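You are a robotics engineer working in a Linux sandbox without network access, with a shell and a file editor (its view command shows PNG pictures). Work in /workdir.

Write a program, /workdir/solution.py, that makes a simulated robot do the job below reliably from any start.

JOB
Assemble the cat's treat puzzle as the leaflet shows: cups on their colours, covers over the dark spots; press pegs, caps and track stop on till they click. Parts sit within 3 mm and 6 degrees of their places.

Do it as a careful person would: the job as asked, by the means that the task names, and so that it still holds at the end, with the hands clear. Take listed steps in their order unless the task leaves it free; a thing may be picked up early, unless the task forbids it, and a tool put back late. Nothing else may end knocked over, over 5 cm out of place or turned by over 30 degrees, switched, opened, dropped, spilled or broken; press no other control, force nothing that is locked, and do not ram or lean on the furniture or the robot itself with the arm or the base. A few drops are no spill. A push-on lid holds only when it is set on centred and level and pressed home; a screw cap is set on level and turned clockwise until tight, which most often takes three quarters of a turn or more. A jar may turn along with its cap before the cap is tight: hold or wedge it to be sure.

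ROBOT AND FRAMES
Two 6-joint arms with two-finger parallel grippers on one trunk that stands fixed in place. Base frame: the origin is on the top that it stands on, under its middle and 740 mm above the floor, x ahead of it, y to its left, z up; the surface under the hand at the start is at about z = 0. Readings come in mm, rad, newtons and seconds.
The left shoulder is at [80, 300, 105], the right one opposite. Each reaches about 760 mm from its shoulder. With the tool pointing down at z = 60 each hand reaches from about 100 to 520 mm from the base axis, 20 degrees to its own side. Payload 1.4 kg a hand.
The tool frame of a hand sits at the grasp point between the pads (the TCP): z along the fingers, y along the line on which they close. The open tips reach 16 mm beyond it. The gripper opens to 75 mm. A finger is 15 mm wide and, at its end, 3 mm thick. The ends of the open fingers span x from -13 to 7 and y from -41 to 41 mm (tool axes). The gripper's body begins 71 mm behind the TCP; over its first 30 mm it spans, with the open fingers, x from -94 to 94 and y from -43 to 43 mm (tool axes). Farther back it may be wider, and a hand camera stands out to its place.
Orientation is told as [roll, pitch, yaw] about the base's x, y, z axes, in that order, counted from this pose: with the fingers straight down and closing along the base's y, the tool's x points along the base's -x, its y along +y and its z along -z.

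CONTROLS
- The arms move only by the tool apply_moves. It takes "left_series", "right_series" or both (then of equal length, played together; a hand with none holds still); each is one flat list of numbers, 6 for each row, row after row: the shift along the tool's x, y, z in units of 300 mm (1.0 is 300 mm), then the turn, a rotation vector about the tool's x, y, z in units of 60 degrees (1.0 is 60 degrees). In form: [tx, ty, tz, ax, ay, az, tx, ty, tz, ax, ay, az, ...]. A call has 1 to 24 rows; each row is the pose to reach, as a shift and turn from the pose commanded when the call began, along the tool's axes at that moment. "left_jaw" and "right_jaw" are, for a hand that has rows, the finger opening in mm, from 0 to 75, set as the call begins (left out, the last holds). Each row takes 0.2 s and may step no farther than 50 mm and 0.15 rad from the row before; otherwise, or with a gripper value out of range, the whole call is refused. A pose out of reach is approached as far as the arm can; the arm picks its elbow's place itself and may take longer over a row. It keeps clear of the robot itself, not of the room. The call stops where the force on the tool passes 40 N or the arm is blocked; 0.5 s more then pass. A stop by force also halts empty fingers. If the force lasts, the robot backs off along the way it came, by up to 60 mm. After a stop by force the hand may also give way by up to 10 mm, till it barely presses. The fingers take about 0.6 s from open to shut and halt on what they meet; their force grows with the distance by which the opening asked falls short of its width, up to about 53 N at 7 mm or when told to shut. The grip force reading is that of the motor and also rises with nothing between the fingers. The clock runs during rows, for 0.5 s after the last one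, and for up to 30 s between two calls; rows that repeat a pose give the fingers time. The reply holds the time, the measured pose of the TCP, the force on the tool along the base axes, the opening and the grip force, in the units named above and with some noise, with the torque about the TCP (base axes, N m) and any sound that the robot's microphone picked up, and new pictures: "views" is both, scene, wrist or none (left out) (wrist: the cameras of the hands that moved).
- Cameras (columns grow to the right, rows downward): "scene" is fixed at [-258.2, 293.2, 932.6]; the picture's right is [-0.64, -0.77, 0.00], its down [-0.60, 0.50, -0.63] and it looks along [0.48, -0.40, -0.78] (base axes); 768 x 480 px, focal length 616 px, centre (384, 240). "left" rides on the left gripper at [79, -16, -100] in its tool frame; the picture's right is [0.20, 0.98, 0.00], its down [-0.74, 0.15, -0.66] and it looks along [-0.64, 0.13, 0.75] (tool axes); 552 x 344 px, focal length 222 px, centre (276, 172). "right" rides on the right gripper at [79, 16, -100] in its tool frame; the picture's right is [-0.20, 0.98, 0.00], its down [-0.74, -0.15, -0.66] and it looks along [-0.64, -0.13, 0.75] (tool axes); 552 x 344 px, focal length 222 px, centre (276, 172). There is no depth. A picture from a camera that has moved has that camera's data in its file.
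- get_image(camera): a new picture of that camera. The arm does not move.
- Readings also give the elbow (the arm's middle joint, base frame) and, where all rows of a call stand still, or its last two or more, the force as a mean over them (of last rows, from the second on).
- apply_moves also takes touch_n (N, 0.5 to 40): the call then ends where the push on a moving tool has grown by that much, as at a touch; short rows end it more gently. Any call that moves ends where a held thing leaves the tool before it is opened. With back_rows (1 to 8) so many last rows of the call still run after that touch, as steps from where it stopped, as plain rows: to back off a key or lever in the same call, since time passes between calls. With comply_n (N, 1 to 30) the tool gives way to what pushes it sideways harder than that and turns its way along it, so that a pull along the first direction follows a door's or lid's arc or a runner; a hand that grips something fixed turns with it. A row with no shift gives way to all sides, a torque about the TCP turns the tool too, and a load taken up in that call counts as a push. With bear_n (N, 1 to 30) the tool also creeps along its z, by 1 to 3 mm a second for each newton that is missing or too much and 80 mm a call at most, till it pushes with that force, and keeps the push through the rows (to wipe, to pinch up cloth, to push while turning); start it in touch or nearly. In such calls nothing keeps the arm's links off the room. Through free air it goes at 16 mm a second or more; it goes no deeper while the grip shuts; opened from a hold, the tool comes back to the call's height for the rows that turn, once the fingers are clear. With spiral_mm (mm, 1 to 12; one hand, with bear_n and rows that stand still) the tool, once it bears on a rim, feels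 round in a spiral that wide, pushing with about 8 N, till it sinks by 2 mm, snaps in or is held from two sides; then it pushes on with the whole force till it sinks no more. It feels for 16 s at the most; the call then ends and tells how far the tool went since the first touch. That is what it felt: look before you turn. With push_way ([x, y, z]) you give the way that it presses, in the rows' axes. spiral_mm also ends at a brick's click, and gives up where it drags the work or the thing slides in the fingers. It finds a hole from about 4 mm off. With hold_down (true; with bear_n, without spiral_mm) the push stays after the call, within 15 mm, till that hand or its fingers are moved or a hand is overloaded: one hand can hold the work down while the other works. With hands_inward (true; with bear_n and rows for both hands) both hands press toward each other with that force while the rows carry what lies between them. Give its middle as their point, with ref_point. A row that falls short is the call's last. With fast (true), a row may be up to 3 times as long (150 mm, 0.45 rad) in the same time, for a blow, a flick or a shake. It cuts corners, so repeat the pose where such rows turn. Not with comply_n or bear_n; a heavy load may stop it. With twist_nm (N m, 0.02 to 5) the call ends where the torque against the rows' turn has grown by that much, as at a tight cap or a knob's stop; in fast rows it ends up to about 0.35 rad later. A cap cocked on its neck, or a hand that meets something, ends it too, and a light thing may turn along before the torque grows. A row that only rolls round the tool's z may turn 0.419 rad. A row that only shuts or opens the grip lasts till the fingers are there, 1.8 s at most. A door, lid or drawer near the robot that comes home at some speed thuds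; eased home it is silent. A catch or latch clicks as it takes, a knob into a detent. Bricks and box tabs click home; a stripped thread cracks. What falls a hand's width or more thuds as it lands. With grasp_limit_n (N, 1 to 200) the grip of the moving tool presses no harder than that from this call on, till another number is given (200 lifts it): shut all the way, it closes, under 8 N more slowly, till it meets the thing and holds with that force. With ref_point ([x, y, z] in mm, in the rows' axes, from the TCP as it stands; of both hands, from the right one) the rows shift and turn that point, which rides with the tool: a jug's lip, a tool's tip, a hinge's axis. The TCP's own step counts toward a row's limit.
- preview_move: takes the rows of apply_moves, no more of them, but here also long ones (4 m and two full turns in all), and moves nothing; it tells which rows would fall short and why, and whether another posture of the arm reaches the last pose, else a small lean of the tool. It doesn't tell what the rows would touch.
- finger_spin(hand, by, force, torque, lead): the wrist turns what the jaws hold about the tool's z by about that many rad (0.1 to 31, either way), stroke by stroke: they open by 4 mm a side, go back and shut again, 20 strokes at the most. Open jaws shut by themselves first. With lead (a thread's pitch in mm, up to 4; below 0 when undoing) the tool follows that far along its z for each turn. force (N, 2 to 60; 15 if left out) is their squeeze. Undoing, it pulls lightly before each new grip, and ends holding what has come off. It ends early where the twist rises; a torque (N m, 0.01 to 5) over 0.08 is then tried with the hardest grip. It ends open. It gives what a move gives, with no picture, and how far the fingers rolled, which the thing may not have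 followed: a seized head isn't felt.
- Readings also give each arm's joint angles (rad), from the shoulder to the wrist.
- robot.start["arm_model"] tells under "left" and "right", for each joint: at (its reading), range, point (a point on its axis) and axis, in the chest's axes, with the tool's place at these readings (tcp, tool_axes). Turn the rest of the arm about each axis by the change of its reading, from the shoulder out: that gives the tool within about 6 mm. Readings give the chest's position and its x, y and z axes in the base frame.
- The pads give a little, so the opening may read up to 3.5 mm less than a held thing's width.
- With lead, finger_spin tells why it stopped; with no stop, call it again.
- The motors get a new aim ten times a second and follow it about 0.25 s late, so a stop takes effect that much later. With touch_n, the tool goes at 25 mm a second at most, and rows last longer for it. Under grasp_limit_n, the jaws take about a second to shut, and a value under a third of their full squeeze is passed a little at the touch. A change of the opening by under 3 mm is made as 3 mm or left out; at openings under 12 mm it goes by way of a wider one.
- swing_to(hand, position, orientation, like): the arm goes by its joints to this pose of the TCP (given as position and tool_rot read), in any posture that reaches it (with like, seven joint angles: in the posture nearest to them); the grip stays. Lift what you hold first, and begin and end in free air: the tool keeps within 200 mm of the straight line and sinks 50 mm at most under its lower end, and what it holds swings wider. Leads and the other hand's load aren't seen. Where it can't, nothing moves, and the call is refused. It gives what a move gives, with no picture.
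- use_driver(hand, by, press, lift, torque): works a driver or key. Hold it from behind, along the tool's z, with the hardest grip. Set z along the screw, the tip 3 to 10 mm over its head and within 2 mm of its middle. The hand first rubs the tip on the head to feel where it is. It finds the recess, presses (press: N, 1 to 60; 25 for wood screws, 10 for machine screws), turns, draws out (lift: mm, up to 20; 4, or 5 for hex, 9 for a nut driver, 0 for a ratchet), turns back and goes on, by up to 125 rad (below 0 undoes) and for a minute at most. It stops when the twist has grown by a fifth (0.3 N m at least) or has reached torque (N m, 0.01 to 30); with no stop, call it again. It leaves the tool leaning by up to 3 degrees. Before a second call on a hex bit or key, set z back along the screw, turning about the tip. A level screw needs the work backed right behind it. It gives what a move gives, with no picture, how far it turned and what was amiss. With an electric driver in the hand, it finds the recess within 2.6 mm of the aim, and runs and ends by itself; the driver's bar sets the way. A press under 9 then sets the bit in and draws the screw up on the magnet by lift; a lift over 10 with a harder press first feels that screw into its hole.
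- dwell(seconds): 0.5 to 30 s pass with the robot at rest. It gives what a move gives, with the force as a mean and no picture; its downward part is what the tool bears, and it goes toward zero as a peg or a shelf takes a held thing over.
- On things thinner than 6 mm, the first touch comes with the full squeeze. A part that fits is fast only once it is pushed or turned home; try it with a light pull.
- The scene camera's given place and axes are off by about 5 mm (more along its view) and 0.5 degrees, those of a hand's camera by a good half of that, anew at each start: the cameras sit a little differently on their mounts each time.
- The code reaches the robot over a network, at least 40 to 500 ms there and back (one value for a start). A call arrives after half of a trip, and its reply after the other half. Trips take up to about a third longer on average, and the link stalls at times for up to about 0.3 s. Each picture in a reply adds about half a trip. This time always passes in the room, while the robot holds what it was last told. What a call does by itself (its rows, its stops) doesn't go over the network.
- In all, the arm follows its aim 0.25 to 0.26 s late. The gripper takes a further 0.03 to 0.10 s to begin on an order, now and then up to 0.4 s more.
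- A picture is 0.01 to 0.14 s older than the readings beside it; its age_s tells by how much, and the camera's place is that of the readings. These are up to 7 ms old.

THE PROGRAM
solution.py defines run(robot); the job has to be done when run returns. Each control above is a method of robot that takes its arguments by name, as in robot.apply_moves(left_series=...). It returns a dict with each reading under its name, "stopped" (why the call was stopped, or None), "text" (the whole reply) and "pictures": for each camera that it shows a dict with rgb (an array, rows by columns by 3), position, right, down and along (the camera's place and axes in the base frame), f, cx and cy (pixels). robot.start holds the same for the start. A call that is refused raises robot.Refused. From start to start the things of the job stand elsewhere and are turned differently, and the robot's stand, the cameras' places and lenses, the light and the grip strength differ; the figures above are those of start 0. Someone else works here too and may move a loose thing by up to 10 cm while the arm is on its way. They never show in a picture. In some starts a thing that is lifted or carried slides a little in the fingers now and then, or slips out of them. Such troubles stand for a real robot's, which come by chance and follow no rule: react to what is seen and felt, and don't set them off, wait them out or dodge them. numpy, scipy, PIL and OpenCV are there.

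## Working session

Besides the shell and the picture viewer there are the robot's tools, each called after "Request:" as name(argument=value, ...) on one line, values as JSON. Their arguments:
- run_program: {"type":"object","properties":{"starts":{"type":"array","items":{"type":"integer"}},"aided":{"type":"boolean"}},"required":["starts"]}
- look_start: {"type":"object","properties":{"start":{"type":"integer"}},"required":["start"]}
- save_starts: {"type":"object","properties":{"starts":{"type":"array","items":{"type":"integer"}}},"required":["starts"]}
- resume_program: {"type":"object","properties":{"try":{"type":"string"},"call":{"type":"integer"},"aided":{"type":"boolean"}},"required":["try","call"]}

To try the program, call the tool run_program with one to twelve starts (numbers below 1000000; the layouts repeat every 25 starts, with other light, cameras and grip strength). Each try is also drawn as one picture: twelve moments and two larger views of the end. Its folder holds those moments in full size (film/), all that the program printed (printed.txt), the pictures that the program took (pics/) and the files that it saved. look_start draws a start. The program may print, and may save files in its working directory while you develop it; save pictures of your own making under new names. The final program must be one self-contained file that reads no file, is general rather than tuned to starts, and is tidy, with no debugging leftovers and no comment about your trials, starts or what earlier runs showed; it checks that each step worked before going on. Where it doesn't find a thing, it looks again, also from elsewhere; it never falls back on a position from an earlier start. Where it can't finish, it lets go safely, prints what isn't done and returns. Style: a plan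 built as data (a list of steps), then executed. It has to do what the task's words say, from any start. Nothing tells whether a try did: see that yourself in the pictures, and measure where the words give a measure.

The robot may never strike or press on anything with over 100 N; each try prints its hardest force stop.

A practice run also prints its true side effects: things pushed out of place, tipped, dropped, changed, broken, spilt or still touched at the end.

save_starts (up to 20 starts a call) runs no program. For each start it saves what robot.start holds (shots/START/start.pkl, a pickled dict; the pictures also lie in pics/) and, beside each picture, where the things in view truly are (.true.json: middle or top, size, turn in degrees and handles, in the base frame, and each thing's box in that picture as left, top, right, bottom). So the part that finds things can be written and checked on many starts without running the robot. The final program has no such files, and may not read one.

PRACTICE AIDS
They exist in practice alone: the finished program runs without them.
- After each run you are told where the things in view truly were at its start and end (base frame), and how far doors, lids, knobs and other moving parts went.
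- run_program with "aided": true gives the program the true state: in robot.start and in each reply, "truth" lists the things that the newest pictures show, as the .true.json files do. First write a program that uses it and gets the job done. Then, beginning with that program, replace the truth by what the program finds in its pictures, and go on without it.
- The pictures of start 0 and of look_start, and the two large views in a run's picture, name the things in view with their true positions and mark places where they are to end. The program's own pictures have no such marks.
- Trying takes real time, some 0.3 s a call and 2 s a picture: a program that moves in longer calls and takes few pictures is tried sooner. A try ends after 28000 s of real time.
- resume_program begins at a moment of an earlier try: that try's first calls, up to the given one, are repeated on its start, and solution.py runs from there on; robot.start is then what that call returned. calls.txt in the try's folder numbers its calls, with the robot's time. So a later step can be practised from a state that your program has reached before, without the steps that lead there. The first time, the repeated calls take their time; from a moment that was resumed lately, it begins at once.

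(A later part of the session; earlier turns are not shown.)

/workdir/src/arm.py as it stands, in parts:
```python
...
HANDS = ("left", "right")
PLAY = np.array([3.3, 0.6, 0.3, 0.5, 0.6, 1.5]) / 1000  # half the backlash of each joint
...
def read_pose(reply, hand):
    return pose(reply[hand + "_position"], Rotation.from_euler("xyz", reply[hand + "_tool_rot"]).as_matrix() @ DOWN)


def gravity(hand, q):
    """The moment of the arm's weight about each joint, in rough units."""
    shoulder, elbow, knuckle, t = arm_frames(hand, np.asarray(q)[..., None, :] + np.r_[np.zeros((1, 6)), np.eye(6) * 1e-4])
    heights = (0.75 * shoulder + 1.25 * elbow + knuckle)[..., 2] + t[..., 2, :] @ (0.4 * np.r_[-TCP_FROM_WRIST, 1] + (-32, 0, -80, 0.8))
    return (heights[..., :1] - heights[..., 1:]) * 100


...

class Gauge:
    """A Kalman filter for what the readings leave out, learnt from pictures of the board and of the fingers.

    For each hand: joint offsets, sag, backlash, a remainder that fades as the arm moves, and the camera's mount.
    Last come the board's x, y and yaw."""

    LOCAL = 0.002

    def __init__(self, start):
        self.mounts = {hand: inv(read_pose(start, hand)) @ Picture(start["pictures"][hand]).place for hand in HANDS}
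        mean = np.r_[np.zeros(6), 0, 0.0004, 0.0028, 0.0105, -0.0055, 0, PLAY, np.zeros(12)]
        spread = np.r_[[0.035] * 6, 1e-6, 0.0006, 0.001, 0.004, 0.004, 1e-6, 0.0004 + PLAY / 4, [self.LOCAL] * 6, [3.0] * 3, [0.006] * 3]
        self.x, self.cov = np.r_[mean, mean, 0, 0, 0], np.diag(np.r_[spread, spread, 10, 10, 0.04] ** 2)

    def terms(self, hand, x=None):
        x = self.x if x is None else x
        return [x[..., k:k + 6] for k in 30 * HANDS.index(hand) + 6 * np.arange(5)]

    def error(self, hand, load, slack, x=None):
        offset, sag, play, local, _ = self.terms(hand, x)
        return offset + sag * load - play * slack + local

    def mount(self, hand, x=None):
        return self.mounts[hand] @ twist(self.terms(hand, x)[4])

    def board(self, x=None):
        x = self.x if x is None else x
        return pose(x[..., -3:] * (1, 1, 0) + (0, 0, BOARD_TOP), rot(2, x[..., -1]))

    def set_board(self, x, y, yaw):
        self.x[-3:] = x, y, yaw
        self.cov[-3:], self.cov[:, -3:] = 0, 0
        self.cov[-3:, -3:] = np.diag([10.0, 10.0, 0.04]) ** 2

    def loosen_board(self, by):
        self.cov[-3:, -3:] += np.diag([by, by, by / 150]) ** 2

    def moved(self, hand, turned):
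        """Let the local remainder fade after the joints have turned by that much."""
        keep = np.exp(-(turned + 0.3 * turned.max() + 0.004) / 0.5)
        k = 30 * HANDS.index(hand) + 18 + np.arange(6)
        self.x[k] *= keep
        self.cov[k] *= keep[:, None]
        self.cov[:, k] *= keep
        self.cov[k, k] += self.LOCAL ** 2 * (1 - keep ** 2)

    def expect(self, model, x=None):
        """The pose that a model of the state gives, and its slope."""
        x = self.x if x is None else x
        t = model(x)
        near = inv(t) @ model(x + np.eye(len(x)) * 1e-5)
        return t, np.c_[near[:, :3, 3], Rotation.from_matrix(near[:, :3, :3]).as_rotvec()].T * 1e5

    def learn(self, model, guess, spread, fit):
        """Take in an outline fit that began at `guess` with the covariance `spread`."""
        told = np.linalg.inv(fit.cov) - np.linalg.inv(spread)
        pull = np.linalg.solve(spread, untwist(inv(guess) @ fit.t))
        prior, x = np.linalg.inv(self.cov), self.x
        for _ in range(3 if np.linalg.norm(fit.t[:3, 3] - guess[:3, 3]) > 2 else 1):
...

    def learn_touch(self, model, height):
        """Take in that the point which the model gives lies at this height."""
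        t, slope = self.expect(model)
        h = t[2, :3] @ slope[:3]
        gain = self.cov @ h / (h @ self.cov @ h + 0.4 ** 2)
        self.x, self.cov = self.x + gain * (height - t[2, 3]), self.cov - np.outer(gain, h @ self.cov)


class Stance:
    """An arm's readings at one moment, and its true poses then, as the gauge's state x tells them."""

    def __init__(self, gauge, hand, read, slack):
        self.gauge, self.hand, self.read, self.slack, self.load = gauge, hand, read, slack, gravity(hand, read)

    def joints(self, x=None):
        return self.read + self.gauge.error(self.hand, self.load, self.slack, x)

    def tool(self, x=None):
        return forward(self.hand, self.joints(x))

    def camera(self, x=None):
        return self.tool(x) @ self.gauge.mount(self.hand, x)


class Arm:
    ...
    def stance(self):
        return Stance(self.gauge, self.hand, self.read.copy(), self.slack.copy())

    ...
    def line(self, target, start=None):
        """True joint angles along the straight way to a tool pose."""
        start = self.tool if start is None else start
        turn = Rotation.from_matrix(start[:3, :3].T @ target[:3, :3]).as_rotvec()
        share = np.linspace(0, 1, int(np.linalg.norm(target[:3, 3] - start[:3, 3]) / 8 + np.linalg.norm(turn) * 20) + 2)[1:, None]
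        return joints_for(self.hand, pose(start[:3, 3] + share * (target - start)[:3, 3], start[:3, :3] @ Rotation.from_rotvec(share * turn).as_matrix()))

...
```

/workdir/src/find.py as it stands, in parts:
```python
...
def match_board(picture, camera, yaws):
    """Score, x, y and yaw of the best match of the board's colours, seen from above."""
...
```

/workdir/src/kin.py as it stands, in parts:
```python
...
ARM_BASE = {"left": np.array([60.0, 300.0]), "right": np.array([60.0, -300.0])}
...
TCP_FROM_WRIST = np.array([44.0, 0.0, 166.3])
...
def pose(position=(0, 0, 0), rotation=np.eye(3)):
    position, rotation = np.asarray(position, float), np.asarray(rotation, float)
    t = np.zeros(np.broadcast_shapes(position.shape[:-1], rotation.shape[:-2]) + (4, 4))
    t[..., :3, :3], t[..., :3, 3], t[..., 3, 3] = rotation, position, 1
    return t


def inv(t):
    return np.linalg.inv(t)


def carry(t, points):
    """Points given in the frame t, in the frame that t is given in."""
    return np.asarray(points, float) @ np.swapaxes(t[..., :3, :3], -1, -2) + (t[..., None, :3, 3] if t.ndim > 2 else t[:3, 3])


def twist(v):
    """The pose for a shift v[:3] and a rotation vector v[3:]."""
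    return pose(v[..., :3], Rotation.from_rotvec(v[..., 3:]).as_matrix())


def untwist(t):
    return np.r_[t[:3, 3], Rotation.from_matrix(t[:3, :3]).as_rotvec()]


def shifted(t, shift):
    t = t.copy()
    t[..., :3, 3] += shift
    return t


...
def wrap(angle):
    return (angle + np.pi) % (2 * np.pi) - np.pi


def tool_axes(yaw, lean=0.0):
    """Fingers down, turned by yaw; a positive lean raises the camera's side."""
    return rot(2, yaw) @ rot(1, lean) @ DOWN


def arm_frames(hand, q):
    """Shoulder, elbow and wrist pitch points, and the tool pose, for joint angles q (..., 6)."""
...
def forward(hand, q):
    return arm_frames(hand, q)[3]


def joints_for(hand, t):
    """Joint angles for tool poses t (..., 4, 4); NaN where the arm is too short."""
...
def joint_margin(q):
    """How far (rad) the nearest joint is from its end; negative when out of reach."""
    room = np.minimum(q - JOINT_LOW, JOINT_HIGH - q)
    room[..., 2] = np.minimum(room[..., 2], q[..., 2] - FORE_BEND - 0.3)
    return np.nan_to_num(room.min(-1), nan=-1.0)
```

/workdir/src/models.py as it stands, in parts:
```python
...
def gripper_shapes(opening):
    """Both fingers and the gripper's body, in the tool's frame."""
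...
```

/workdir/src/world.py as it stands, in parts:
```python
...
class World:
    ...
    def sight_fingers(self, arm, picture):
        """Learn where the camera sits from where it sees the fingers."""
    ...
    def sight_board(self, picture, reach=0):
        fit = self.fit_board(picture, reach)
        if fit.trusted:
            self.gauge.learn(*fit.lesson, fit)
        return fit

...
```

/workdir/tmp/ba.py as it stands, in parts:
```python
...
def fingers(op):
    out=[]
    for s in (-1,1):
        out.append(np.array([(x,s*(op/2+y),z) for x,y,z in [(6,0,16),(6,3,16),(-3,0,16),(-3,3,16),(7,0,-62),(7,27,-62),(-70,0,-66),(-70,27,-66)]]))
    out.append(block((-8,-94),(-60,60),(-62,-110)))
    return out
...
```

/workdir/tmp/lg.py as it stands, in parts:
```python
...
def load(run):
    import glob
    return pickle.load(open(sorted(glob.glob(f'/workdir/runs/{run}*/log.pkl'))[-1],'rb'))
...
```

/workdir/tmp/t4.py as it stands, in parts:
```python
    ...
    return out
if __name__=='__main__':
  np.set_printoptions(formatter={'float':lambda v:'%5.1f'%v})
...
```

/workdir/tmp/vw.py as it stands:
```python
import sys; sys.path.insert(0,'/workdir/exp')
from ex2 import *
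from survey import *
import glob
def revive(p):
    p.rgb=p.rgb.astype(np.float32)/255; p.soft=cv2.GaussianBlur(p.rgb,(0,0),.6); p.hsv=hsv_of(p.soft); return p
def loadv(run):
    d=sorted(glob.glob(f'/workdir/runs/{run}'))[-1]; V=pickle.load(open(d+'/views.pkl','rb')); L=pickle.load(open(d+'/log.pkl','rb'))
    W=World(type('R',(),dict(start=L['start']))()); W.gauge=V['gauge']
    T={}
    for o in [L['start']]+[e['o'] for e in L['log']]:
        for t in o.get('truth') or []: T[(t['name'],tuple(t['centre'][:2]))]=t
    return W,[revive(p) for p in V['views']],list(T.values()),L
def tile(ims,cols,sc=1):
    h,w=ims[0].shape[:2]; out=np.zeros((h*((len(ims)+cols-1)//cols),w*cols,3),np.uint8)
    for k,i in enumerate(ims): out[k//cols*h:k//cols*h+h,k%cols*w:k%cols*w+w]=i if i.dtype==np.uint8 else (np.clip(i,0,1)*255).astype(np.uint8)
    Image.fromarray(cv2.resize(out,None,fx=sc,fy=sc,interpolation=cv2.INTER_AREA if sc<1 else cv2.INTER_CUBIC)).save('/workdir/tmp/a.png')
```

View /workdir/start0/pics/000_scene.png

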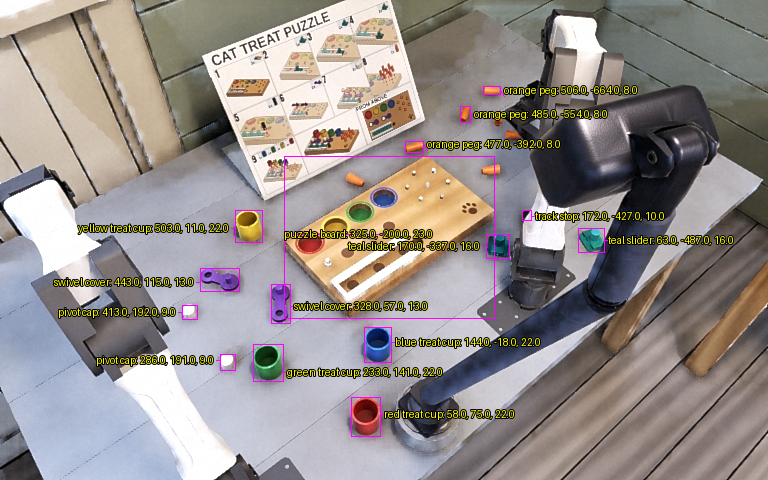

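```bash
cd /workdir/tmp; cat cal3.py; cat > cal5.py <<'E'
from vw import *
out=[]
for s in range(8):
    W,V,T,L=loadv(f'016_start{s}'); g=W.gauge; obs=[]
    for p in V:
        p.stance.gauge=g
        guess=inv(p.stance.camera())@g.board()
        f=fit_outline(p,BOARD,guess,[8,8,8,.04,.04,.04],(8,6,4,2.5,2,2))
        if f.agree>=100 and f.share>.5: obs.append(dict(h=p.stance.hand,read=p.stance.read,slack=p.stance.slack,t=f.t,cov=f.cov,agree=f.agree,seen=f.seen))
    fing=[]
    for p in V:
        h=p.stance.hand
        if sum(f['h']==h for f in fing)<3:
            f=fit_outline(p,gripper_shapes(75.2),inv(g.mount(h)),[3,3,3,.01,.01,.01],(6,4,2.5,2),hidden=0*p.hidden,noise=2.5); fing.append(dict(h=h,t=f.t,cov=f.cov))
    b=[t for t in T if 'board' in t['name']][0]
    out.append(dict(obs=obs,fing=fing,start={k:v for k,v in L['start'].items()},board=(*b['centre'][:2],deg(b['yaw'])),x=g.x,T=T))
    print(s,len(obs),g.x[-3:]-out[-1]['board'],np.median([np.sqrt(np.diag(o['cov']))*[1,1,1,57,57,57] for o in obs],0))
pickle.dump(out,open('cal5.pkl','wb'))
E
python cal5.py
```

```text
from vw import *
D=[]
for s in range(8):
    W,V,T,L=loadv('016_start%d'%s); g=W.gauge; b=[t for t in T if 'board' in t['name']][0]
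    print(s,'sd',np.sqrt(np.diag(g.cov)[-3:])*[1,1,57.3],'err',g.x[-3:-1]-b['centre'][:2],np.degrees(wrap(g.x[-1]-deg(b['yaw']))).round(1))
    for h in HANDS:
        obs=[]
        for p in V:
            if p.stance.hand!=h: continue
            guess=inv(p.stance.camera())@g.board(); sp=np.array([20,20,20,.1,.1,.1]); f=fit_outline(p,BOARD,guess,sp,(8,6,4,2.5,2))
            if f.agree>150 and f.share>.55: obs.append((p.stance.read,p.stance.slack,f.t,f.cov))
        D.append(dict(s=s,h=h,obs=obs,mount=g.mount(h),board=np.r_[b['centre'][:2],deg(b['yaw'])]))
pickle.dump(D,open('cal3.pkl','wb')); print([len(d['obs']) for d in D])
0 17 [-9.85  0.98  6.28] [0.2  0.24 0.39 0.21 0.14 0.09]
1 15 [-4.64 13.56  6.34] [0.16 0.15 0.43 0.26 0.19 0.08]
2 15 [ 2.27 -2.46  6.28] [0.2  0.18 0.33 0.2  0.19 0.1 ]
3 14 [-4.23  0.9   6.29] [0.19 0.23 0.43 0.27 0.22 0.1 ]
4 18 [-5.55 -0.85  6.27] [0.19 0.17 0.4  0.2  0.19 0.09]
5 15 [ 3.8  12.65  6.32] [0.23 0.23 0.5  0.29 0.27 0.12]
6 17 [ 1.31 -1.37  6.28] [0.23 0.19 0.42 0.22 0.16 0.08]
7 17 [ 3.82 -3.66 -0.02] [0.2  0.18 0.37 0.22 0.19 0.09]
```

```bash
cd /workdir/tmp; cat > cal6.py <<'E'
from vw import *
from scipy.optimize import least_squares
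D=pickle.load(open('cal5.pkl','rb'))
def solve(d,local=0.002,floor=(.5,.003),mod=None,truth=False,scale=1):
    g=Gauge(d['start']); g.x[-3:]=d['x'][-3:]; x0=g.x.copy(); sd=np.sqrt(np.diag(g.cov)); sd[-3:]=(30,30,.2)
    if truth: x0[-3:-1]=d['board'][:2]; sd[-3:-1]=.4
    for k in (18,48): sd[k:k+6]=1e-6
    if mod: mod(x0,sd)
    x=x0.copy(); items=[]
    for o in d['obs']:
        st=Stance(g,o['h'],o['read'],o['slack']); items.append((lambda x,st=st: inv(st.camera(x))@g.board(x),o['t'],o['cov']*scale+np.diag(np.repeat(floor,3)**2),o['h']))
    for o in d['fing']: items.append((lambda x,h=o['h']: inv(g.mount(h,x)),o['t'],o['cov']*3,None))
    for it in range(6):
        H=np.diag(sd**-2.); b=H@(x0-x); chi=[]; R=[]
        for model,t,cov,h in items:
            tt,J=g.expect(model,x); r=untwist(inv(tt)@t)
            if h: Jl=J[:,18+30*HANDS.index(h)+np.arange(6)]; cov=cov+Jl@Jl.T*local**2
            Wt=np.linalg.inv(cov); c=r@Wt@r; w=1/(1+c/20) if it>1 else 1
            H+=w*J.T@Wt@J; b+=w*J.T@Wt@r
            if h: chi.append(c); R.append(r)
        x=x+np.linalg.solve(H,b)
    return g,x,np.linalg.inv(H),np.array(chi),np.array(R)
if __name__=='__main__':
  for name,kw in (('plain',{}),('truth',dict(truth=True))):
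    print(name)
    for d in D:
        g,x,C,chi,R=solve(d,**kw); e=x[-3:]-d['board']
        print(e[:2].round(1),np.degrees(wrap(e[2])).round(1),'sd',np.sqrt(np.diag(C)[-3:-1]).round(1),'chi %.1f %.1f'%(np.median(chi),chi.mean()),'off',np.degrees(x[:6]).round(1),np.degrees(x[30:36]).round(1),(x[7:11]*1e3).round(1),(x[37:41]*1e3).round(1))
E
python cal6.py
```

```text
plain
[-10.2   0.3] 0.0 sd [0.6 0.9] chi 3.1 4.0 off [ 0.7 -0.3  0.5  2.6 -1.4  0.6] [-0.8 -0.6 -0.1  1.9  1.9  0.3] [ 0.7  2.3  4.7 -5.1] [ 0.5  2.6  9.7 -5.7]
[-3.5 14.8] 3.4 sd [0.9 0.9] chi 3.4 4.8 off [ 3.4  0.1  0.   4.3 -0.   0.1] [ 3.5  0.2 -1.1 -2.6 -1.1 -1.2] [ 1.1  2.7  8.2 -4.6] [ 0.4  2.5  5.8 -2. ]
[ 2.  -1.6] 0.2 sd [0.4 0.7] chi 2.4 4.0 off [ 0.6 -0.1 -0.6 -0.8 -1.1 -2. ] [ 0.5  0.5 -0.7 -0.4 -1.8 -3. ] [ 0.   2.8 12.7 -9.8] [ 0.1  2.7  9.8 -4.6]
[-4.4  1.4] 0.6 sd [0.7 1. ] chi 2.1 3.4 off [ 0.5 -0.5 -0.3  0.8  0.4 -2.2] [ 0.6  0.8 -1.4  0.6 -1.  -2.7] [ 0.6  2.7 10.2 -2.9] [ 0.4  2.6 10.2 -4.6]
[-5.7 -1.2] -1.1 sd [0.5 0.9] chi 2.4 4.5 off [-1.5 -0.2 -0.5 -0.6  3.   1.4] [-1.3 -0.3  0.1  1.4  1.6  0. ] [ 0.5  2.5  6.2 -4.1] [ 0.2  2.4  6.5 -7. ]
[ 4.6 13. ] 1.9 sd [0.8 1. ] chi 2.6 3.1 off [ 2.8 -0.1 -0.2  2.  -0.3  0. ] [ 2.  -0.3 -0.7 -3.3 -0.1  3.6] [ 0.6  2.8  8.4 -4.7] [ 0.6  2.4  8.  -3.8]
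[ 1.3 -1.4] -0.0 sd [0.6 0.9] chi 5.3 5.3 off [ 0.2 -0.5 -0.1 -0.7 -0.9 -2.3] [-0.5 -0.3 -0.5 -0.2 -0.3  1.2] [ 0.9  2.2  3.6 -3.9] [ 0.3  2.7  7.7 -5.2]
[ 3.4 -3.3] -1.4 sd [0.6 0.6] chi 3.9 4.4 off [-1.3  0.9 -1.9 -1.5  0.3  3.5] [ 0.   0.1 -0.7 -0.  -3.2  2.1] [ 0.1  2.4  6.4 -2.2] [ 0.2  2.7  9.8 -5.6]
truth
[-1.6  0.4] 0.5 sd [0.4 0.4] chi 7.0 20.4 off [ 1.5  0.8 -0.6  2.7 -1.5  0.9] [-1.2  1.1 -1.2  1.5  1.9 -0.4] [ 0.3  2.4  5.6 -6.6] [-0.6  2.7  7.  -6.9]
[-0.5  1.4] 1.9 sd [0.4 0.4] chi 10.6 38.2 off [ 2.2  2.7 -1.9  3.9  0.   0.6] [ 2.2 -1.9  0.5 -2.4 -1.2 -1. ] [-0.6  2.7  7.3 -9.1] [1.8 2.3 7.5 0.4]
[ 0.9 -0.3] 0.5 sd [0.3 0.3] chi 2.4 4.9 off [ 0.9 -0.1 -0.5 -0.8 -1.1 -1.9] [ 0.6  0.8 -0.9 -0.4 -1.8 -3.1] [ 0.1  2.7 12.5 -7.8] [ 0.   2.7  9.7 -4.9]
[-1.1  0.3] 0.4 sd [0.3 0.4] chi 3.5 5.9 off [ 0.3  0.1 -0.7  0.6  0.4 -2.2] [ 0.2  0.9 -1.6  0.6 -0.9 -2.9] [-0.   2.7 10.5 -4.3] [ 0.3  2.6 10.1 -4.6]
[-1.7 -0.2] -0.9 sd [0.3 0.4] chi 3.9 9.4 off [-1.1  0.1 -0.8 -0.5  2.9  1.7] [-1.3  0.6 -0.5  1.2  1.5 -0.1] [ 0.3  2.5  6.8 -4.8] [-0.6  2.4  6.7 -9.3]
[0.2 1.2] 0.6 sd [0.4 0.4] chi 7.2 14.8 off [ 1.3  1.2 -1.3  2.  -0.3 -0.1] [ 1.8 -2.8  1.  -2.8 -0.4  4.7] [-0.4  2.7  8.3 -8.4] [ 1.9  2.5  9.8 -0.1]
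[ 0.4 -0.2] 0.0 sd [0.3 0.4] chi 5.9 5.6 off [ 0.1 -0.9  0.3 -0.7 -0.9 -2.4] [-0.2 -0.3 -0.5 -0.1 -0.3  1.4] [ 1.2  2.3  4.  -3.2] [ 0.3  2.6  7.5 -4.8]
[ 0.8 -0.7] -0.9 sd [0.3 0.3] chi 4.7 6.4 off [-1.4 -0.2 -0.9 -1.6  0.4  3.1] [ 0.7  0.2 -0.7 -0.1 -3.2  2.3] [ 0.9  2.4  6.8 -1.4] [ 0.1  2.7  9.7 -6.1]
```

```bash
cd /workdir/tmp; cat > cal7.py <<'E'
from vw import *
D=pickle.load(open('cal5.pkl','rb'))
for d in D:
    s=d['start']; print('board',np.array(d['board'])*[1,1,57.3],s['chest position'] if 'chest position' in s else [k for k in s], end=' ')
    for h in HANDS:
        q=np.array(s[h+'_joint angles'])[[0,1,3,4,5,6]]; print(np.array(s['arm_model'][h][0]['point']) if isinstance(s['arm_model'][h],list) else s['arm_model'][h]['joints'][0]['point'],sum(o['h']==h for o in d['obs']),end=' ')
    print()
print(D[1]['start']['arm_model']['left'])
print(D[1]['start']['text'][:1500])
E
python cal7.py
```

```text
board [ 325.   -200.    -90.01] [-0.0, -0.1, 105.1] Traceback (most recent call last):
  File "/workdir/tmp/cal7.py", line 6, in <module>
    q=np.array(s[h+'_joint angles'])[[0,1,3,4,5,6]]; print(np.array(s['arm_model'][h][0]['point']) if isinstance(s['arm_model'][h],list) else s['arm_model'][h]['joints'][0]['point'],sum(o['h']==h for o in d['obs']),end=' ')
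                                                                                                                                              ~~~~~~~~~~~~~~~~~^^^^^^^^^^
KeyError: 'joints'
```

```bash
cd /workdir/tmp; cat > cal7.py <<'E'
from vw import *
D=pickle.load(open('cal5.pkl','rb'))
print(D[1]['start']['arm_model']['left'])
for d in D:
    s=d['start']; print('board',np.array(d['board'])*[1,1,57.3],s['chest position'], end=' ')
    for h in HANDS:
        q=np.array(s[h+'_joint angles'])[[0,1,3,4,5,6]]; print((q-joints_for(h,read_pose(s,h)))*1000,sum(o['h']==h for o in d['obs']),end=' ')
    print()
E
python cal7.py
```

```text
{'at': [0.00855, 0.44087, 0.0, 1.37323, 1.34094, 1.56416, 0.01187], 'range': [[-2.58309, 3.01942], [-1.53589, 2.05949], [0.0, 0.0], [0.03491, 3.05433], [-1.53589, 1.53589], [0.03491, 3.10669], [-2.05949, 2.05949]], 'point': [[60.0, 300.0, -40.9], [80.0, 299.8, 0.0], [80.0, 299.8, 0.0], [192.7, 298.8, 238.8], [444.9, 296.7, 238.0], [483.4, 296.4, 163.5], [443.4, 296.5, 128.7]], 'axis': [[0.0, 0.0, -1.0], [0.0085, 1.0, 0.0], [0.0, 0.0, 0.0], [0.0085, 1.0, 0.0], [0.0085, 1.0, 0.0], [0.9999, -0.0085, -0.0136], [0.0136, 0.0064, 0.9999]], 'slides': [False, False, False, False, False, False, False], 'tcp': [397.6, 295.5, -1.7], 'tool_axes': [[-0.9999, -0.0033, 0.0137], [-0.0034, 1.0, -0.0064], [-0.0136, -0.0064, -0.9999]]}
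board [ 325.   -200.    -90.01] [-0.0, -0.1, 105.1] [  18.13    0.12    0.41   -0.02 1571.11   21.13] 10 [  -1.66   -0.3     1.33    0.24 1591.95   -1.66] 7 
board [325.     0.   -90.01] [0.1, -0.0, 105.0] [  17.33    1.26    1.3    -2.08 1571.16   23.33] 8 [   0.6    -1.24    1.66   -1.92 1556.48   -0.39] 7 
board [229.   298.   -91.01] [-0.2, 0.0, 105.0] [  17.63    1.17   -1.47    0.81 1571.17   20.63] 8 [  -0.48   -1.19    0.84   -1.15 1556.59   -0.48] 7 
board [311.   198.   -91.01] [0.0, -0.1, 105.1] [  17.28    0.71    0.36    0.44 1571.16   20.28] 7 [   0.61    0.33   -1.05    0.21 1554.63   -0.38] 7 
board [ 325.   -150.    -90.01] [-0.0, 0.2, 104.9] [  16.69    0.21    1.22   -0.94 1571.2    21.69] 9 [   0.46   -1.79    0.86   -1.58 1550.74    0.47] 9 
board [349.    -5.   -89.01] [-0.1, 0.1, 105.1] [  19.75   -0.78    0.04   -0.77 1571.16   23.75] 8 [   0.46    1.07   -1.08    0.33 1553.29    0.45] 7 
board [ 332.   -198.    -90.01] [0.0, 0.1, 105.0] [  17.52    0.05   -0.23    0.68 1571.15   18.52] 10 [   0.97   -0.92   -1.03    0.45 1550.67   -1.03] 7 
board [237.   -55.    93.01] [-0.0, -0.1, 105.0] [  14.34    0.79    1.51   -1.79 1571.29   23.34] 9 [   1.65    1.04    0.28    0.18 1549.72    0.65] 8 
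```

```bash
cd /workdir/tmp; cat > cal8.py <<'E'
from vw import *
import kin
D=pickle.load(open('cal5.pkl','rb'))
# extra per-arm terms
def fk(hand,q,e,mode):
    # e (...,n)
    if mode=='gain': return forward(hand,q+e[...,:6]*.01*(q-[0,.5,1.4,1,0,0]))
    if mode=='gain1': return forward(hand,q+e[...,:6]*.015*q*[1,0,0,0,0,0])
    if mode=='sin1': return forward(hand,q+.01*(e[...,:6]*np.sin(q)+e[...,6:12]*np.cos(q)))
    if mode=='sin2': return forward(hand,q+.005*(e[...,:6]*np.sin(2*q)+e[...,6:12]*np.cos(2*q)))
    if mode=='base': return shifted(forward(hand,q),e[...,:3]*5)
    if mode=='tilt':
        b=np.r_[ARM_BASE[hand],0]; return pose(b)@twist(np.concatenate([0*e[...,:3],e[...,:3]*.01*[1,1,0]],-1))@pose(-b)@forward(hand,q)
    if mode=='links':
        s,el,k,t=arm_frames(hand,q); w=t[...,:3,3]-t[...,:3,:3]@TCP_FROM_WRIST
        return shifted(t,(el-s)*e[...,0:1]*.01+(k-el)*e[...,1:2]*.01+(w-k)*e[...,2:3]*.02)
    if mode=='tool': return forward(hand,q)@twist(e[...,:6]*[3,3,3,.02,.02,.0])
    return forward(hand,q)
def solve(d,mode,local=0.002,floor=(.4,.002),truth=True):
    g=Gauge(d['start']); g.x[-3:]=d['x'][-3:]; x0=g.x.copy(); sd=np.sqrt(np.diag(g.cov)); sd[-3:]=(30,30,.2)
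    if truth: x0[-3:]=d['board'][0],d['board'][1],x0[-1]+wrap(d['board'][2]-x0[-1]); sd[-3:]=.35,.35,.006
    for k in (18,48): sd[k:k+6]=1e-6
    x0=np.r_[np.zeros(24),x0]; sd=np.r_[np.ones(24),sd]; x=x0.copy(); items=[]
    for o in d['obs']:
        st=Stance(g,o['h'],o['read'],o['slack']); k=12*HANDS.index(o['h'])
        items.append((lambda x,st=st,k=k: inv(fk(st.hand,st.joints(x[...,24:]),x[...,k:k+12],mode)@g.mount(st.hand,x[...,24:]))@g.board(x),o['t'],o['cov']+np.diag(np.repeat(floor,3)**2),o['h']))
    for o in d['fing']: items.append((lambda x,h=o['h']: inv(g.mount(h,x[...,24:])),o['t'],o['cov']*3,None))
    for it in range(5):
        H=np.diag(sd**-2.); b=H@(x0-x); cost=(((x-x0)/sd)**2).sum(); ld=0
        for model,t,cov,h in items:
            tt,J=g.expect(model,x); r=untwist(inv(tt)@t)
            if h: Jl=J[:,24+18+30*HANDS.index(h)+np.arange(6)]; cov=cov+Jl@Jl.T*local**2
            Wt=np.linalg.inv(cov); c=r@Wt@r; w=1/(1+c/30) if it>1 else 1; cost+=30*np.log(1+c/30); ld+=np.linalg.slogdet(cov)[1]
            H+=w*J.T@Wt@J; b+=w*J.T@Wt@r
        x=x+np.linalg.solve(H,b)
    return cost,cost+ld+np.linalg.slogdet(H*np.outer(sd,sd))[1],x
if __name__=='__main__':
  for mode in sys.argv[1:]:
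    R=[solve(d,mode) for d in D]; print(mode,np.array([r[0] for r in R]).round(),round(sum(r[1] for r in R)))
E
python cal8.py none gain gain1 sin1 sin2 base tilt links tool
```

```text
none [275. 377. 106. 111. 191. 235. 126. 153.] -3087
gain [231. 297.  91.  97. 167. 175. 112. 144.] -3131
gain1 [254. 355. 104. 108. 189. 219. 124. 152.] -3106
sin1 [225. 296.  88.  86. 161. 168. 111. 137.] -3138
sin2 [229. 316.  93.  90. 167. 180. 113. 137.] -3128
base [ 87. 104.  81.  68. 102.  71. 110.  97.] -3793
tilt [243. 310.  43. 101. 187. 188.  79.  84.] -3343
links [237. 328. 101.  99. 169. 192. 119. 151.] -3187
tool [241. 264.  96. 103. 163. 168. 109. 141.] -3119
```

```bash
cd /workdir/tmp; python - <<'E'
import re
s=open('cal8.py').read()
s=s.replace("    if mode=='links':","""    if mode=='both':
        b=np.r_[ARM_BASE[hand],0]; return pose(b)@twist(np.concatenate([e[...,:3]*10,e[...,3:6]*.01*[1,1,0]],-1))@pose(-b)@forward(hand,q)
    if mode=='links':""")
s=s.replace("round(sum(r[1] for r in R)))","round(sum(r[1] for r in R)))\n    for r in R: x=r[2]; print(x[:3]*10,np.degrees(x[3:5]*.01),x[12:15]*10,np.degrees(x[15:17]*.01),np.degrees(x[24:30]).round(1),np.degrees(x[54:60]).round(1))")
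open('cal8.py','w').write(s)
E
python cal8.py both
```

```text
both [45. 58. 34. 48. 40. 42. 56. 58.] -3989
[13.19  2.66 -4.19] [ 0.44 -0.74] [11.82 -2.58 -0.87] [-0.13 -0.76] [ 0.7  0.  -0.6  3.3 -2.   0.2] [-0.6  0.1 -0.2  1.9  2.1  0.5]
[21.61  0.25 -6.61] [ 0.19 -0.67] [-10.36  -2.22  -0.07] [-0.5  -0.62] [ 0.2  0.3 -1.1  5.5 -0.3 -0. ] [ 0.4  0.1 -1.1 -2.6 -0.6 -0.8]
[-0.15  2.6  -0.  ] [ 0.01 -0.84] [-1.35  2.2  -0.76] [-0.34 -0.58] [ 0.3  0.2 -0.2 -1.1 -1.  -2.1] [ 0.2 -0.  -0.6 -0.3 -1.3 -2.7]
[6.91 1.28 0.12] [ 0.05 -0.67] [ 2.98  0.89 -0.91] [-0.37 -0.68] [-0.1 -0.1 -0.   0.6  0.3 -2.2] [ 0.   0.3 -1.2  0.6 -0.5 -2.4]
[ 0.17 -2.04 -3.24] [ 0.38 -0.57] [10.17 -3.88 -1.92] [-0.17 -0.99] [-0.5 -0.2 -1.1 -0.   2.5  1.1] [-0.4  0.2 -0.1  1.4  2.   0. ]
[ 7.92 -0.15 -0.18] [ 0.35 -0.56] [-11.85  -6.79  -1.49] [-0.39 -0.51] [ 0.7  0.1 -0.2  2.  -0.6 -0.3] [ 0.4 -0.  -1.1 -3.2  0.1  4.1]
[ 2.02  5.56 -1.42] [ 0.5  -0.88] [ 0.89 -0.11  1.59] [-0.03 -0.8 ] [ 0.1  0.  -0.9 -0.5 -1.5 -2.9] [-0.3  0.2  0.1 -0.7 -0.1  1.4]
[-8.64 -1.8  -0.6 ] [ 0.33 -0.74] [ 3.16  0.29 -2.46] [ 0.   -0.64] [ 0.2  0.3 -1.5 -1.5 -0.3  3.5] [ 1.1  0.2 -0.9  0.4 -3.   2. ]
```

```bash
cd /workdir/tmp; cat > cal9.py <<'E'
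from cal8 import *
import cal8
R=[solve(d,'both') for d in D]; rows=[]
for d,r in zip(D,R):
    x=r[2]; g=Gauge(d['start'])
    for n,h in enumerate(HANDS):
        sg=1-2*n; P=block((200,300,400,480),sg*np.array([0,150,300,450]),(40,))
        q=joints_for(h,pose(P,tool_axes(0))); ok=joint_margin(q)>0; q=q[ok]; P=P[ok]
        t=fk(h,q+g.error(h,gravity(h,q),0,x[24:]),x[12*n:12*n+12],'both'); e=t[:,:3,3]-P
        print(h[0],e.mean(0),e.std(0),(x[24+30*n+6:][:12]*1e3).round(1),x[24+30*n+24:][:3].round(1)); rows.append(np.r_[x[12*n:12*n+3]*10,x[12*n+3:12*n+5]*.01*1e3,x[24+30*n:][:18]*1e3]*np.r_[1,sg,1,sg,1,sg,1,1,1,sg,sg,np.ones(12)])
rows=np.array(rows); print(rows.mean(0)); print(rows.std(0))
E
python cal9.py
```

```text
l [-0.09  2.65 -0.22] [1.8  6.76 1.37] [ 0.   0.5  2.4  6.  -3.9  0.   2.8  0.5  0.2  0.6  0.7  1.6] [ 2.3 -1.4  0.9]
r [ 1.06 -1.17 -0.12] [1.45 5.51 0.77] [ 0.   0.6  2.6 10.1 -4.1 -0.   3.   0.5  0.2  0.5  0.7  1.5] [-2.2  0.8 -3.6]
l [ 1.87  3.51 -1.79] [3.1  9.88 1.65] [-0.   0.8  2.6  7.2 -2.7  0.   2.5  0.7  0.2  0.7  0.8  1.2] [-1.   1.2 -0.9]
r [-0.16 -0.1   0.12] [2.01 5.63 1.91] [-0.   0.5  2.5  7.1 -2.8 -0.   2.3  0.5  0.3  0.5  0.8  1.5] [-0.5  2.1 -1.1]
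l [-0.14 -0.53 -1.3 ] [0.8  0.43 0.59] [ 0.   0.4  2.8 10.3 -4.2  0.   2.5  0.6  0.3  0.4  0.5  1.3] [-1.9 -0.3  1.8]
r [-1.61 -1.87 -0.61] [1.07 0.39 1.73] [ 0.   0.4  2.7  9.3 -3.5  0.   2.7  0.5  0.3  0.6  0.6  1.4] [ 2.5 -1.7  4.5]
l [ 0.3   0.75 -0.88] [0.96 3.22 0.9 ] [-0.   0.7  2.8  9.9 -1.   0.   2.5  0.6  0.3  0.5  0.7  1.5] [-0.5  0.3  0.8]
r [ 1.56 -1.96  0.54] [0.76 0.51 1.76] [-0.   0.5  2.6 10.4 -4.2 -0.   2.1  0.5  0.3  0.6  0.6  1.3] [-0.2  2.1 -8.4]
l [1.99 2.16 0.05] [1.79 1.5  2.2 ] [ 0.   0.4  2.5  7.4 -3.7 -0.   2.4  0.5  0.2  0.5  0.8  1.3] [-2.5  1.  -2.6]
r [ 0.39 -2.16 -1.09] [1.39 4.86 1.01] [ 0.   0.5  2.5  7.4 -2.6  0.   2.9  0.6  0.3  0.6  0.8  1.3] [-0.6 -1.6  3.2]
l [-2.13  2.71 -0.61] [2.4  5.3  1.42] [-0.   0.6  2.5  6.5 -3.8  0.   3.4  0.4  0.1  0.5  0.8  1.3] [ 2.3  3.3 -2.4]
r [ 0.66  1.33 -0.72] [3.11 6.75 1.1 ] [-0.   0.4  2.5  8.6 -4.8  0.   2.1  0.5  0.3  0.5  0.7  1.5] [-1.5  1.2  2.7]
l [ 3.17 -0.88  0.47] [2.05 1.03 1.52] [-0.   0.7  2.4  5.7 -3.2  0.   3.2  0.5  0.3  0.4  0.3  1.4] [1.8 0.8 5.1]
r [-1.12 -1.   -0.86] [1.25 1.07 0.79] [-0.   0.5  2.7  8.  -0.7  0.   2.8  0.6  0.4  0.4  0.8  1.4] [-4.9  2.9  3.2]
l [-0.79 -0.29  1.29] [1.17 4.3  1.3 ] [ 0.   0.5  2.5  6.9 -1.5  0.   3.   0.5  0.3  0.4  0.7  1.6] [-2.2 -1.  -4.3]
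r [ 1.56 -0.64 -1.52] [1.23 1.65 1.46] [ 0.   0.5  2.6  9.3 -0.7  0.   2.7  0.5  0.3  0.7  0.5  1. ] [ 0.2  2.1 -6.7]
[  3.03   1.28  -1.44   4.57 -12.26   0.64   1.89 -11.64   6.4   -1.97  -5.09  -0.     0.53   2.57   8.12  -2.97   0.     2.69   0.53   0.27   0.52   0.67   1.39]
[ 8.64  2.57  1.9   2.99  2.22  8.28  2.7   8.73 36.81 25.3  35.6   0.    0.12  0.12  1.54  1.29  0.    0.35  0.06  0.06  0.11  0.14  0.16]
```

```bash
cd /workdir/tmp; cat > cal10.py <<'E'
from cal8 import *
for local,floor in ((.002,(.4,.002)),(.001,(.4,.002)),(.001,(.15,.0007)),(.0005,(.15,.0007)),(.0015,(.05,.0003)),(.0007,(.3,.0003))):
    R=[solve(d,'both',local,floor) for d in D]; print(local,floor,np.array([r[0] for r in R]).round(),round(sum(r[1] for r in R)))
E
python cal10.py
```

```text
0.002 (0.4, 0.002) [45. 58. 34. 48. 40. 42. 56. 58.] -3989
0.001 (0.4, 0.002) [67. 78. 50. 71. 60. 54. 87. 74.] -4070
0.001 (0.15, 0.0007) [ 85.  99.  64.  90.  71.  64. 105.  90.] -4147
0.0005 (0.15, 0.0007) [140. 141. 105. 141. 112.  80. 164. 113.] -4007
0.0015 (0.05, 0.0003) [64. 81. 48. 68. 54. 55. 79. 78.] -4148
0.0007 (0.3, 0.0003) [102. 108.  72. 108.  82.  70. 121.  96.] -4120
```

```bash
cd /workdir
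cd src; python - <<'E'
s=open('arm.py').read()
a=s.index('class Gauge:'); b=s.index('    def board(self, x=None):')
s=s[:a]+'''class Gauge:
    """A Kalman filter for what the readings leave out, learnt from pictures of the board and of the fingers.

    For each hand: joint offsets, sag, backlash, a remainder that fades as the arm moves, the camera's mount and the arm's footing.
    Last come the board's x, y and yaw."""

    LOCAL = 0.0014

    def __init__(self, start):
        self.mounts = {hand: inv(read_pose(start, hand)) @ Picture(start["pictures"][hand]).place for hand in HANDS}
        means = [np.r_[0, 2, -11, 0, 0, 0, 0, 0.55, 2.5, 7.5, -2.5, 0, PLAY * 1000, np.zeros(15), 4.5 * side, -12, 0] / 1000 for side in (1, -1)]
        spread = np.r_[0.015, 0.008, 0.014, [0.04] * 3, 1e-6, 0.0003, 0.0005, 0.003, 0.003, 1e-6, 0.0004 + PLAY / 5, [self.LOCAL] * 6,
                       [3.0] * 3, [0.006] * 3, 20, 20, 10, 0.005, 0.004, 1e-6]
        self.x, self.cov = np.r_[means[0], means[1], 0, 0, 0], np.diag(np.r_[spread, spread, 10, 10, 0.04] ** 2)
        for hand, base in ARM_BASE.items():
            places = block((200, 300, 400), base[1] * np.array([0, 0.5, 1, 1.5]), (40,))
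            q = joints_for(hand, pose(places, DOWN))

            def middle(x):
                tools = [self.frames(hand, read + self.error(hand, gravity(hand, read), 0, x), x)[3] for read in q]
                return pose(np.mean(tools, 0)[..., :3, 3])

            self.learn_place(middle, np.eye(3), places.mean(0), 2.5)

    def terms(self, hand, x=None):
        x = self.x if x is None else x
        return [x[..., k:k + 6] for k in 36 * HANDS.index(hand) + 6 * np.arange(6)]

    def error(self, hand, load, slack, x=None):
        offset, sag, play, local, _, _ = self.terms(hand, x)
        return offset + sag * load - play * slack + local

    def mount(self, hand, x=None):
        return self.mounts[hand] @ twist(self.terms(hand, x)[4])

    def footing(self, hand, x=None):
        base = np.r_[ARM_BASE[hand], 0]
        return pose(base) @ twist(self.terms(hand, x)[5]) @ pose(-base)

    def frames(self, hand, q, x=None):
        """The true shoulder, elbow and wrist points and the true tool pose at the true joint angles q."""
        footing, (*points, tool) = self.footing(hand, x), arm_frames(hand, q)
        return [(footing[..., :3, :3] @ p[..., None])[..., 0] + footing[..., :3, 3] for p in points] + [footing @ tool]

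    def tool(self, hand, q, x=None):
        return self.footing(hand, x) @ forward(hand, q)

    def joints(self, hand, tool):
        return joints_for(hand, inv(self.footing(hand)) @ tool)

'''+s[b:]
s=s.replace("k = 30 * HANDS.index(hand) + 18","k = 36 * HANDS.index(hand) + 18")
s=s.replace("tools = [self.frames(hand, read + self.error(hand, gravity(hand, read), 0, x), x)[3] for read in q]","tools = [self.tool(hand, read + self.error(hand, gravity(hand, read), 0, x), x) for read in q]")
a=s.index('    def learn_touch'); b=s.index('class Stance:')
s=s[:a]+'''    def learn_place(self, model, axes, values, noise):
        """Take in where the point that the model gives lies along these axes."""
        t, slope = self.expect(model)
        h = axes @ t[:3, :3] @ slope[:3]
        gain = self.cov @ h.T @ np.linalg.inv(h @ self.cov @ h.T + np.eye(len(h)) * noise ** 2)
        self.x, self.cov = self.x + gain @ (values - axes @ t[:3, 3]), self.cov - gain @ h @ self.cov


'''+s[b:]
s=s.replace("return forward(self.hand, self.joints(x))","return self.gauge.tool(self.hand, self.joints(x), x)")
s=s.replace("return joints_for(self.hand, pose(start[:3, 3] + share","return self.gauge.joints(self.hand, pose(start[:3, 3] + share")
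s=s.replace("""    def frames(self, hand, q, x=None):
        \"\"\"The true shoulder, elbow and wrist points and the true tool pose at the true joint angles q.\"\"\"
        footing, (*points, tool) = self.footing(hand, x), arm_frames(hand, q)
        return [(footing[..., :3, :3] @ p[..., None])[..., 0] + footing[..., :3, 3] for p in points] + [footing @ tool]
""","""    def frames(self, hand, q):
        \"\"\"The true shoulder, elbow and wrist points and the true tool pose at the true joint angles q.\"\"\"
        footing, (*points, tool) = self.footing(hand), arm_frames(hand, q)
        return [carry(footing, p) for p in points] + [footing @ tool]
""")
open('arm.py','w').write(s)
E
grep -n "joints_for\|forward(\|arm_frames" room.py plan.py handle.py survey.py spot.py world.py
cd ../tmp; cat > cal11.py <<'E'
from vw import *
# replay the EKF on logged views
for s in range(8):
    W,V,T,L=loadv(f'016_start{s}'); W=World(W.robot); g=W.gauge; P=Picture(L['start']['pictures']['scene'])
    b=match_board(P,P.place,deg(np.arange(0,360,8))); b=match_board(P,P.place,b[3]+deg(np.arange(-6,7,2))); g.set_board(*b[1:])
    good={'left':0,'right':0}; out=[]; last=None
    for p in V:
        h=p.stance.hand; p.stance.gauge=g; g.moved(h,np.ones(6)*2); before=p.stance.tool()
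        f=W.sight_board(p,np.inf if good[h]<1 else 0); good[h]+=f.trusted
        if good[h]<=2: W.sight_fingers(W.arms[h],p)
        if f.trusted: out.append('%s%.1f'%(h[0],np.linalg.norm((p.stance.tool()-before)[:3,3])))
    b=[t for t in T if 'board' in t['name']][0]
    print(s,g.x[-3:-1]-b['centre'][:2],np.degrees(wrap(g.x[-1]-deg(b['yaw']))).round(1),' '.join(out))
    pickle.dump(g.x,open(f'x{s}.pkl','wb'))
E
python cal11.py
```

```text
room.py:62:        shoulder, elbow, knuckle, tool = arm_frames(hand, q)
room.py:70:        *joints, other = arm_frames(HANDS[1 - HANDS.index(hand)], PARKED)
room.py:85:        low, high = joints_for(hand, tools), joints_for(hand, shifted(tools, (0, 0, rise)))
room.py:99:            up = joints_for(hand, shifted(forward(hand, q), (0, 0, by)))
handle.py:42:        goal = joints_for(self.arm.hand, tool)
survey.py:33:        tools, mount = forward(hand, q), self.gauge.mount(hand)
survey.py:37:        return q, forward(hand, q) @ mount
spot.py:19:        shoulder, elbow, knuckle, tool = arm_frames(name, q if name == hand else PARKED)
0 [-1.46 -0.81] -0.0 l10.8 l0.7 l2.1 l1.9 l0.8 l0.3 l1.7 l0.9 l0.3 l0.7 r3.0 r4.0 r1.4 r0.4 r0.5 r0.3 r1.1
1 [-0.91 -1.73] 0.3 l9.5 l2.0 l1.5 l1.2 l1.4 l0.6 l0.8 l0.6 l0.4 r13.3 r2.1 r1.7 r2.0 r1.2 r0.5 r0.6 r0.8
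2 [0.9 0.8] -0.1 l2.0 l2.6 l1.7 l0.6 l0.6 l0.6 l0.6 l0.2 r5.0 r0.7 r1.0 r0.3 r1.5 r0.6 r0.4
3 [-0.99 -0.28] -0.0 l7.0 l2.7 l0.4 l1.5 l0.8 l0.3 l1.3 r1.6 r1.3 r1.1 r3.2 r2.0 r0.2 r0.4
4 [-1.15  0.87] 0.2 l4.8 l1.5 l2.0 l0.2 l0.6 l0.6 l0.8 l1.6 l0.4 r13.2 r1.8 r0.8 r0.4 r1.1 r0.8 r0.5 r1.0 r0.8
5 [ 0.43 -2.71] -0.3 l4.2 l0.9 l2.1 l1.5 l0.4 l0.8 l0.9 l0.6 l1.6 r12.6 r1.9 r1.8 r1.0 r0.7 r1.0 r0.7
6 [0.03 1.68] 0.3 l6.0 l2.1 l0.3 l1.6 l1.3 l0.6 l1.1 l1.2 l0.7 l1.5 r1.5 r0.9 r1.2 r0.5 r0.6 r2.3 r1.2
7 [-0.26  0.88] -0.5 l8.4 l1.7 l1.0 l1.1 l0.7 l0.9 l1.0 l0.8 l0.5 r4.6 r1.6 r0.9 r1.7 r0.5 r0.5 r0.7 r0.9
```

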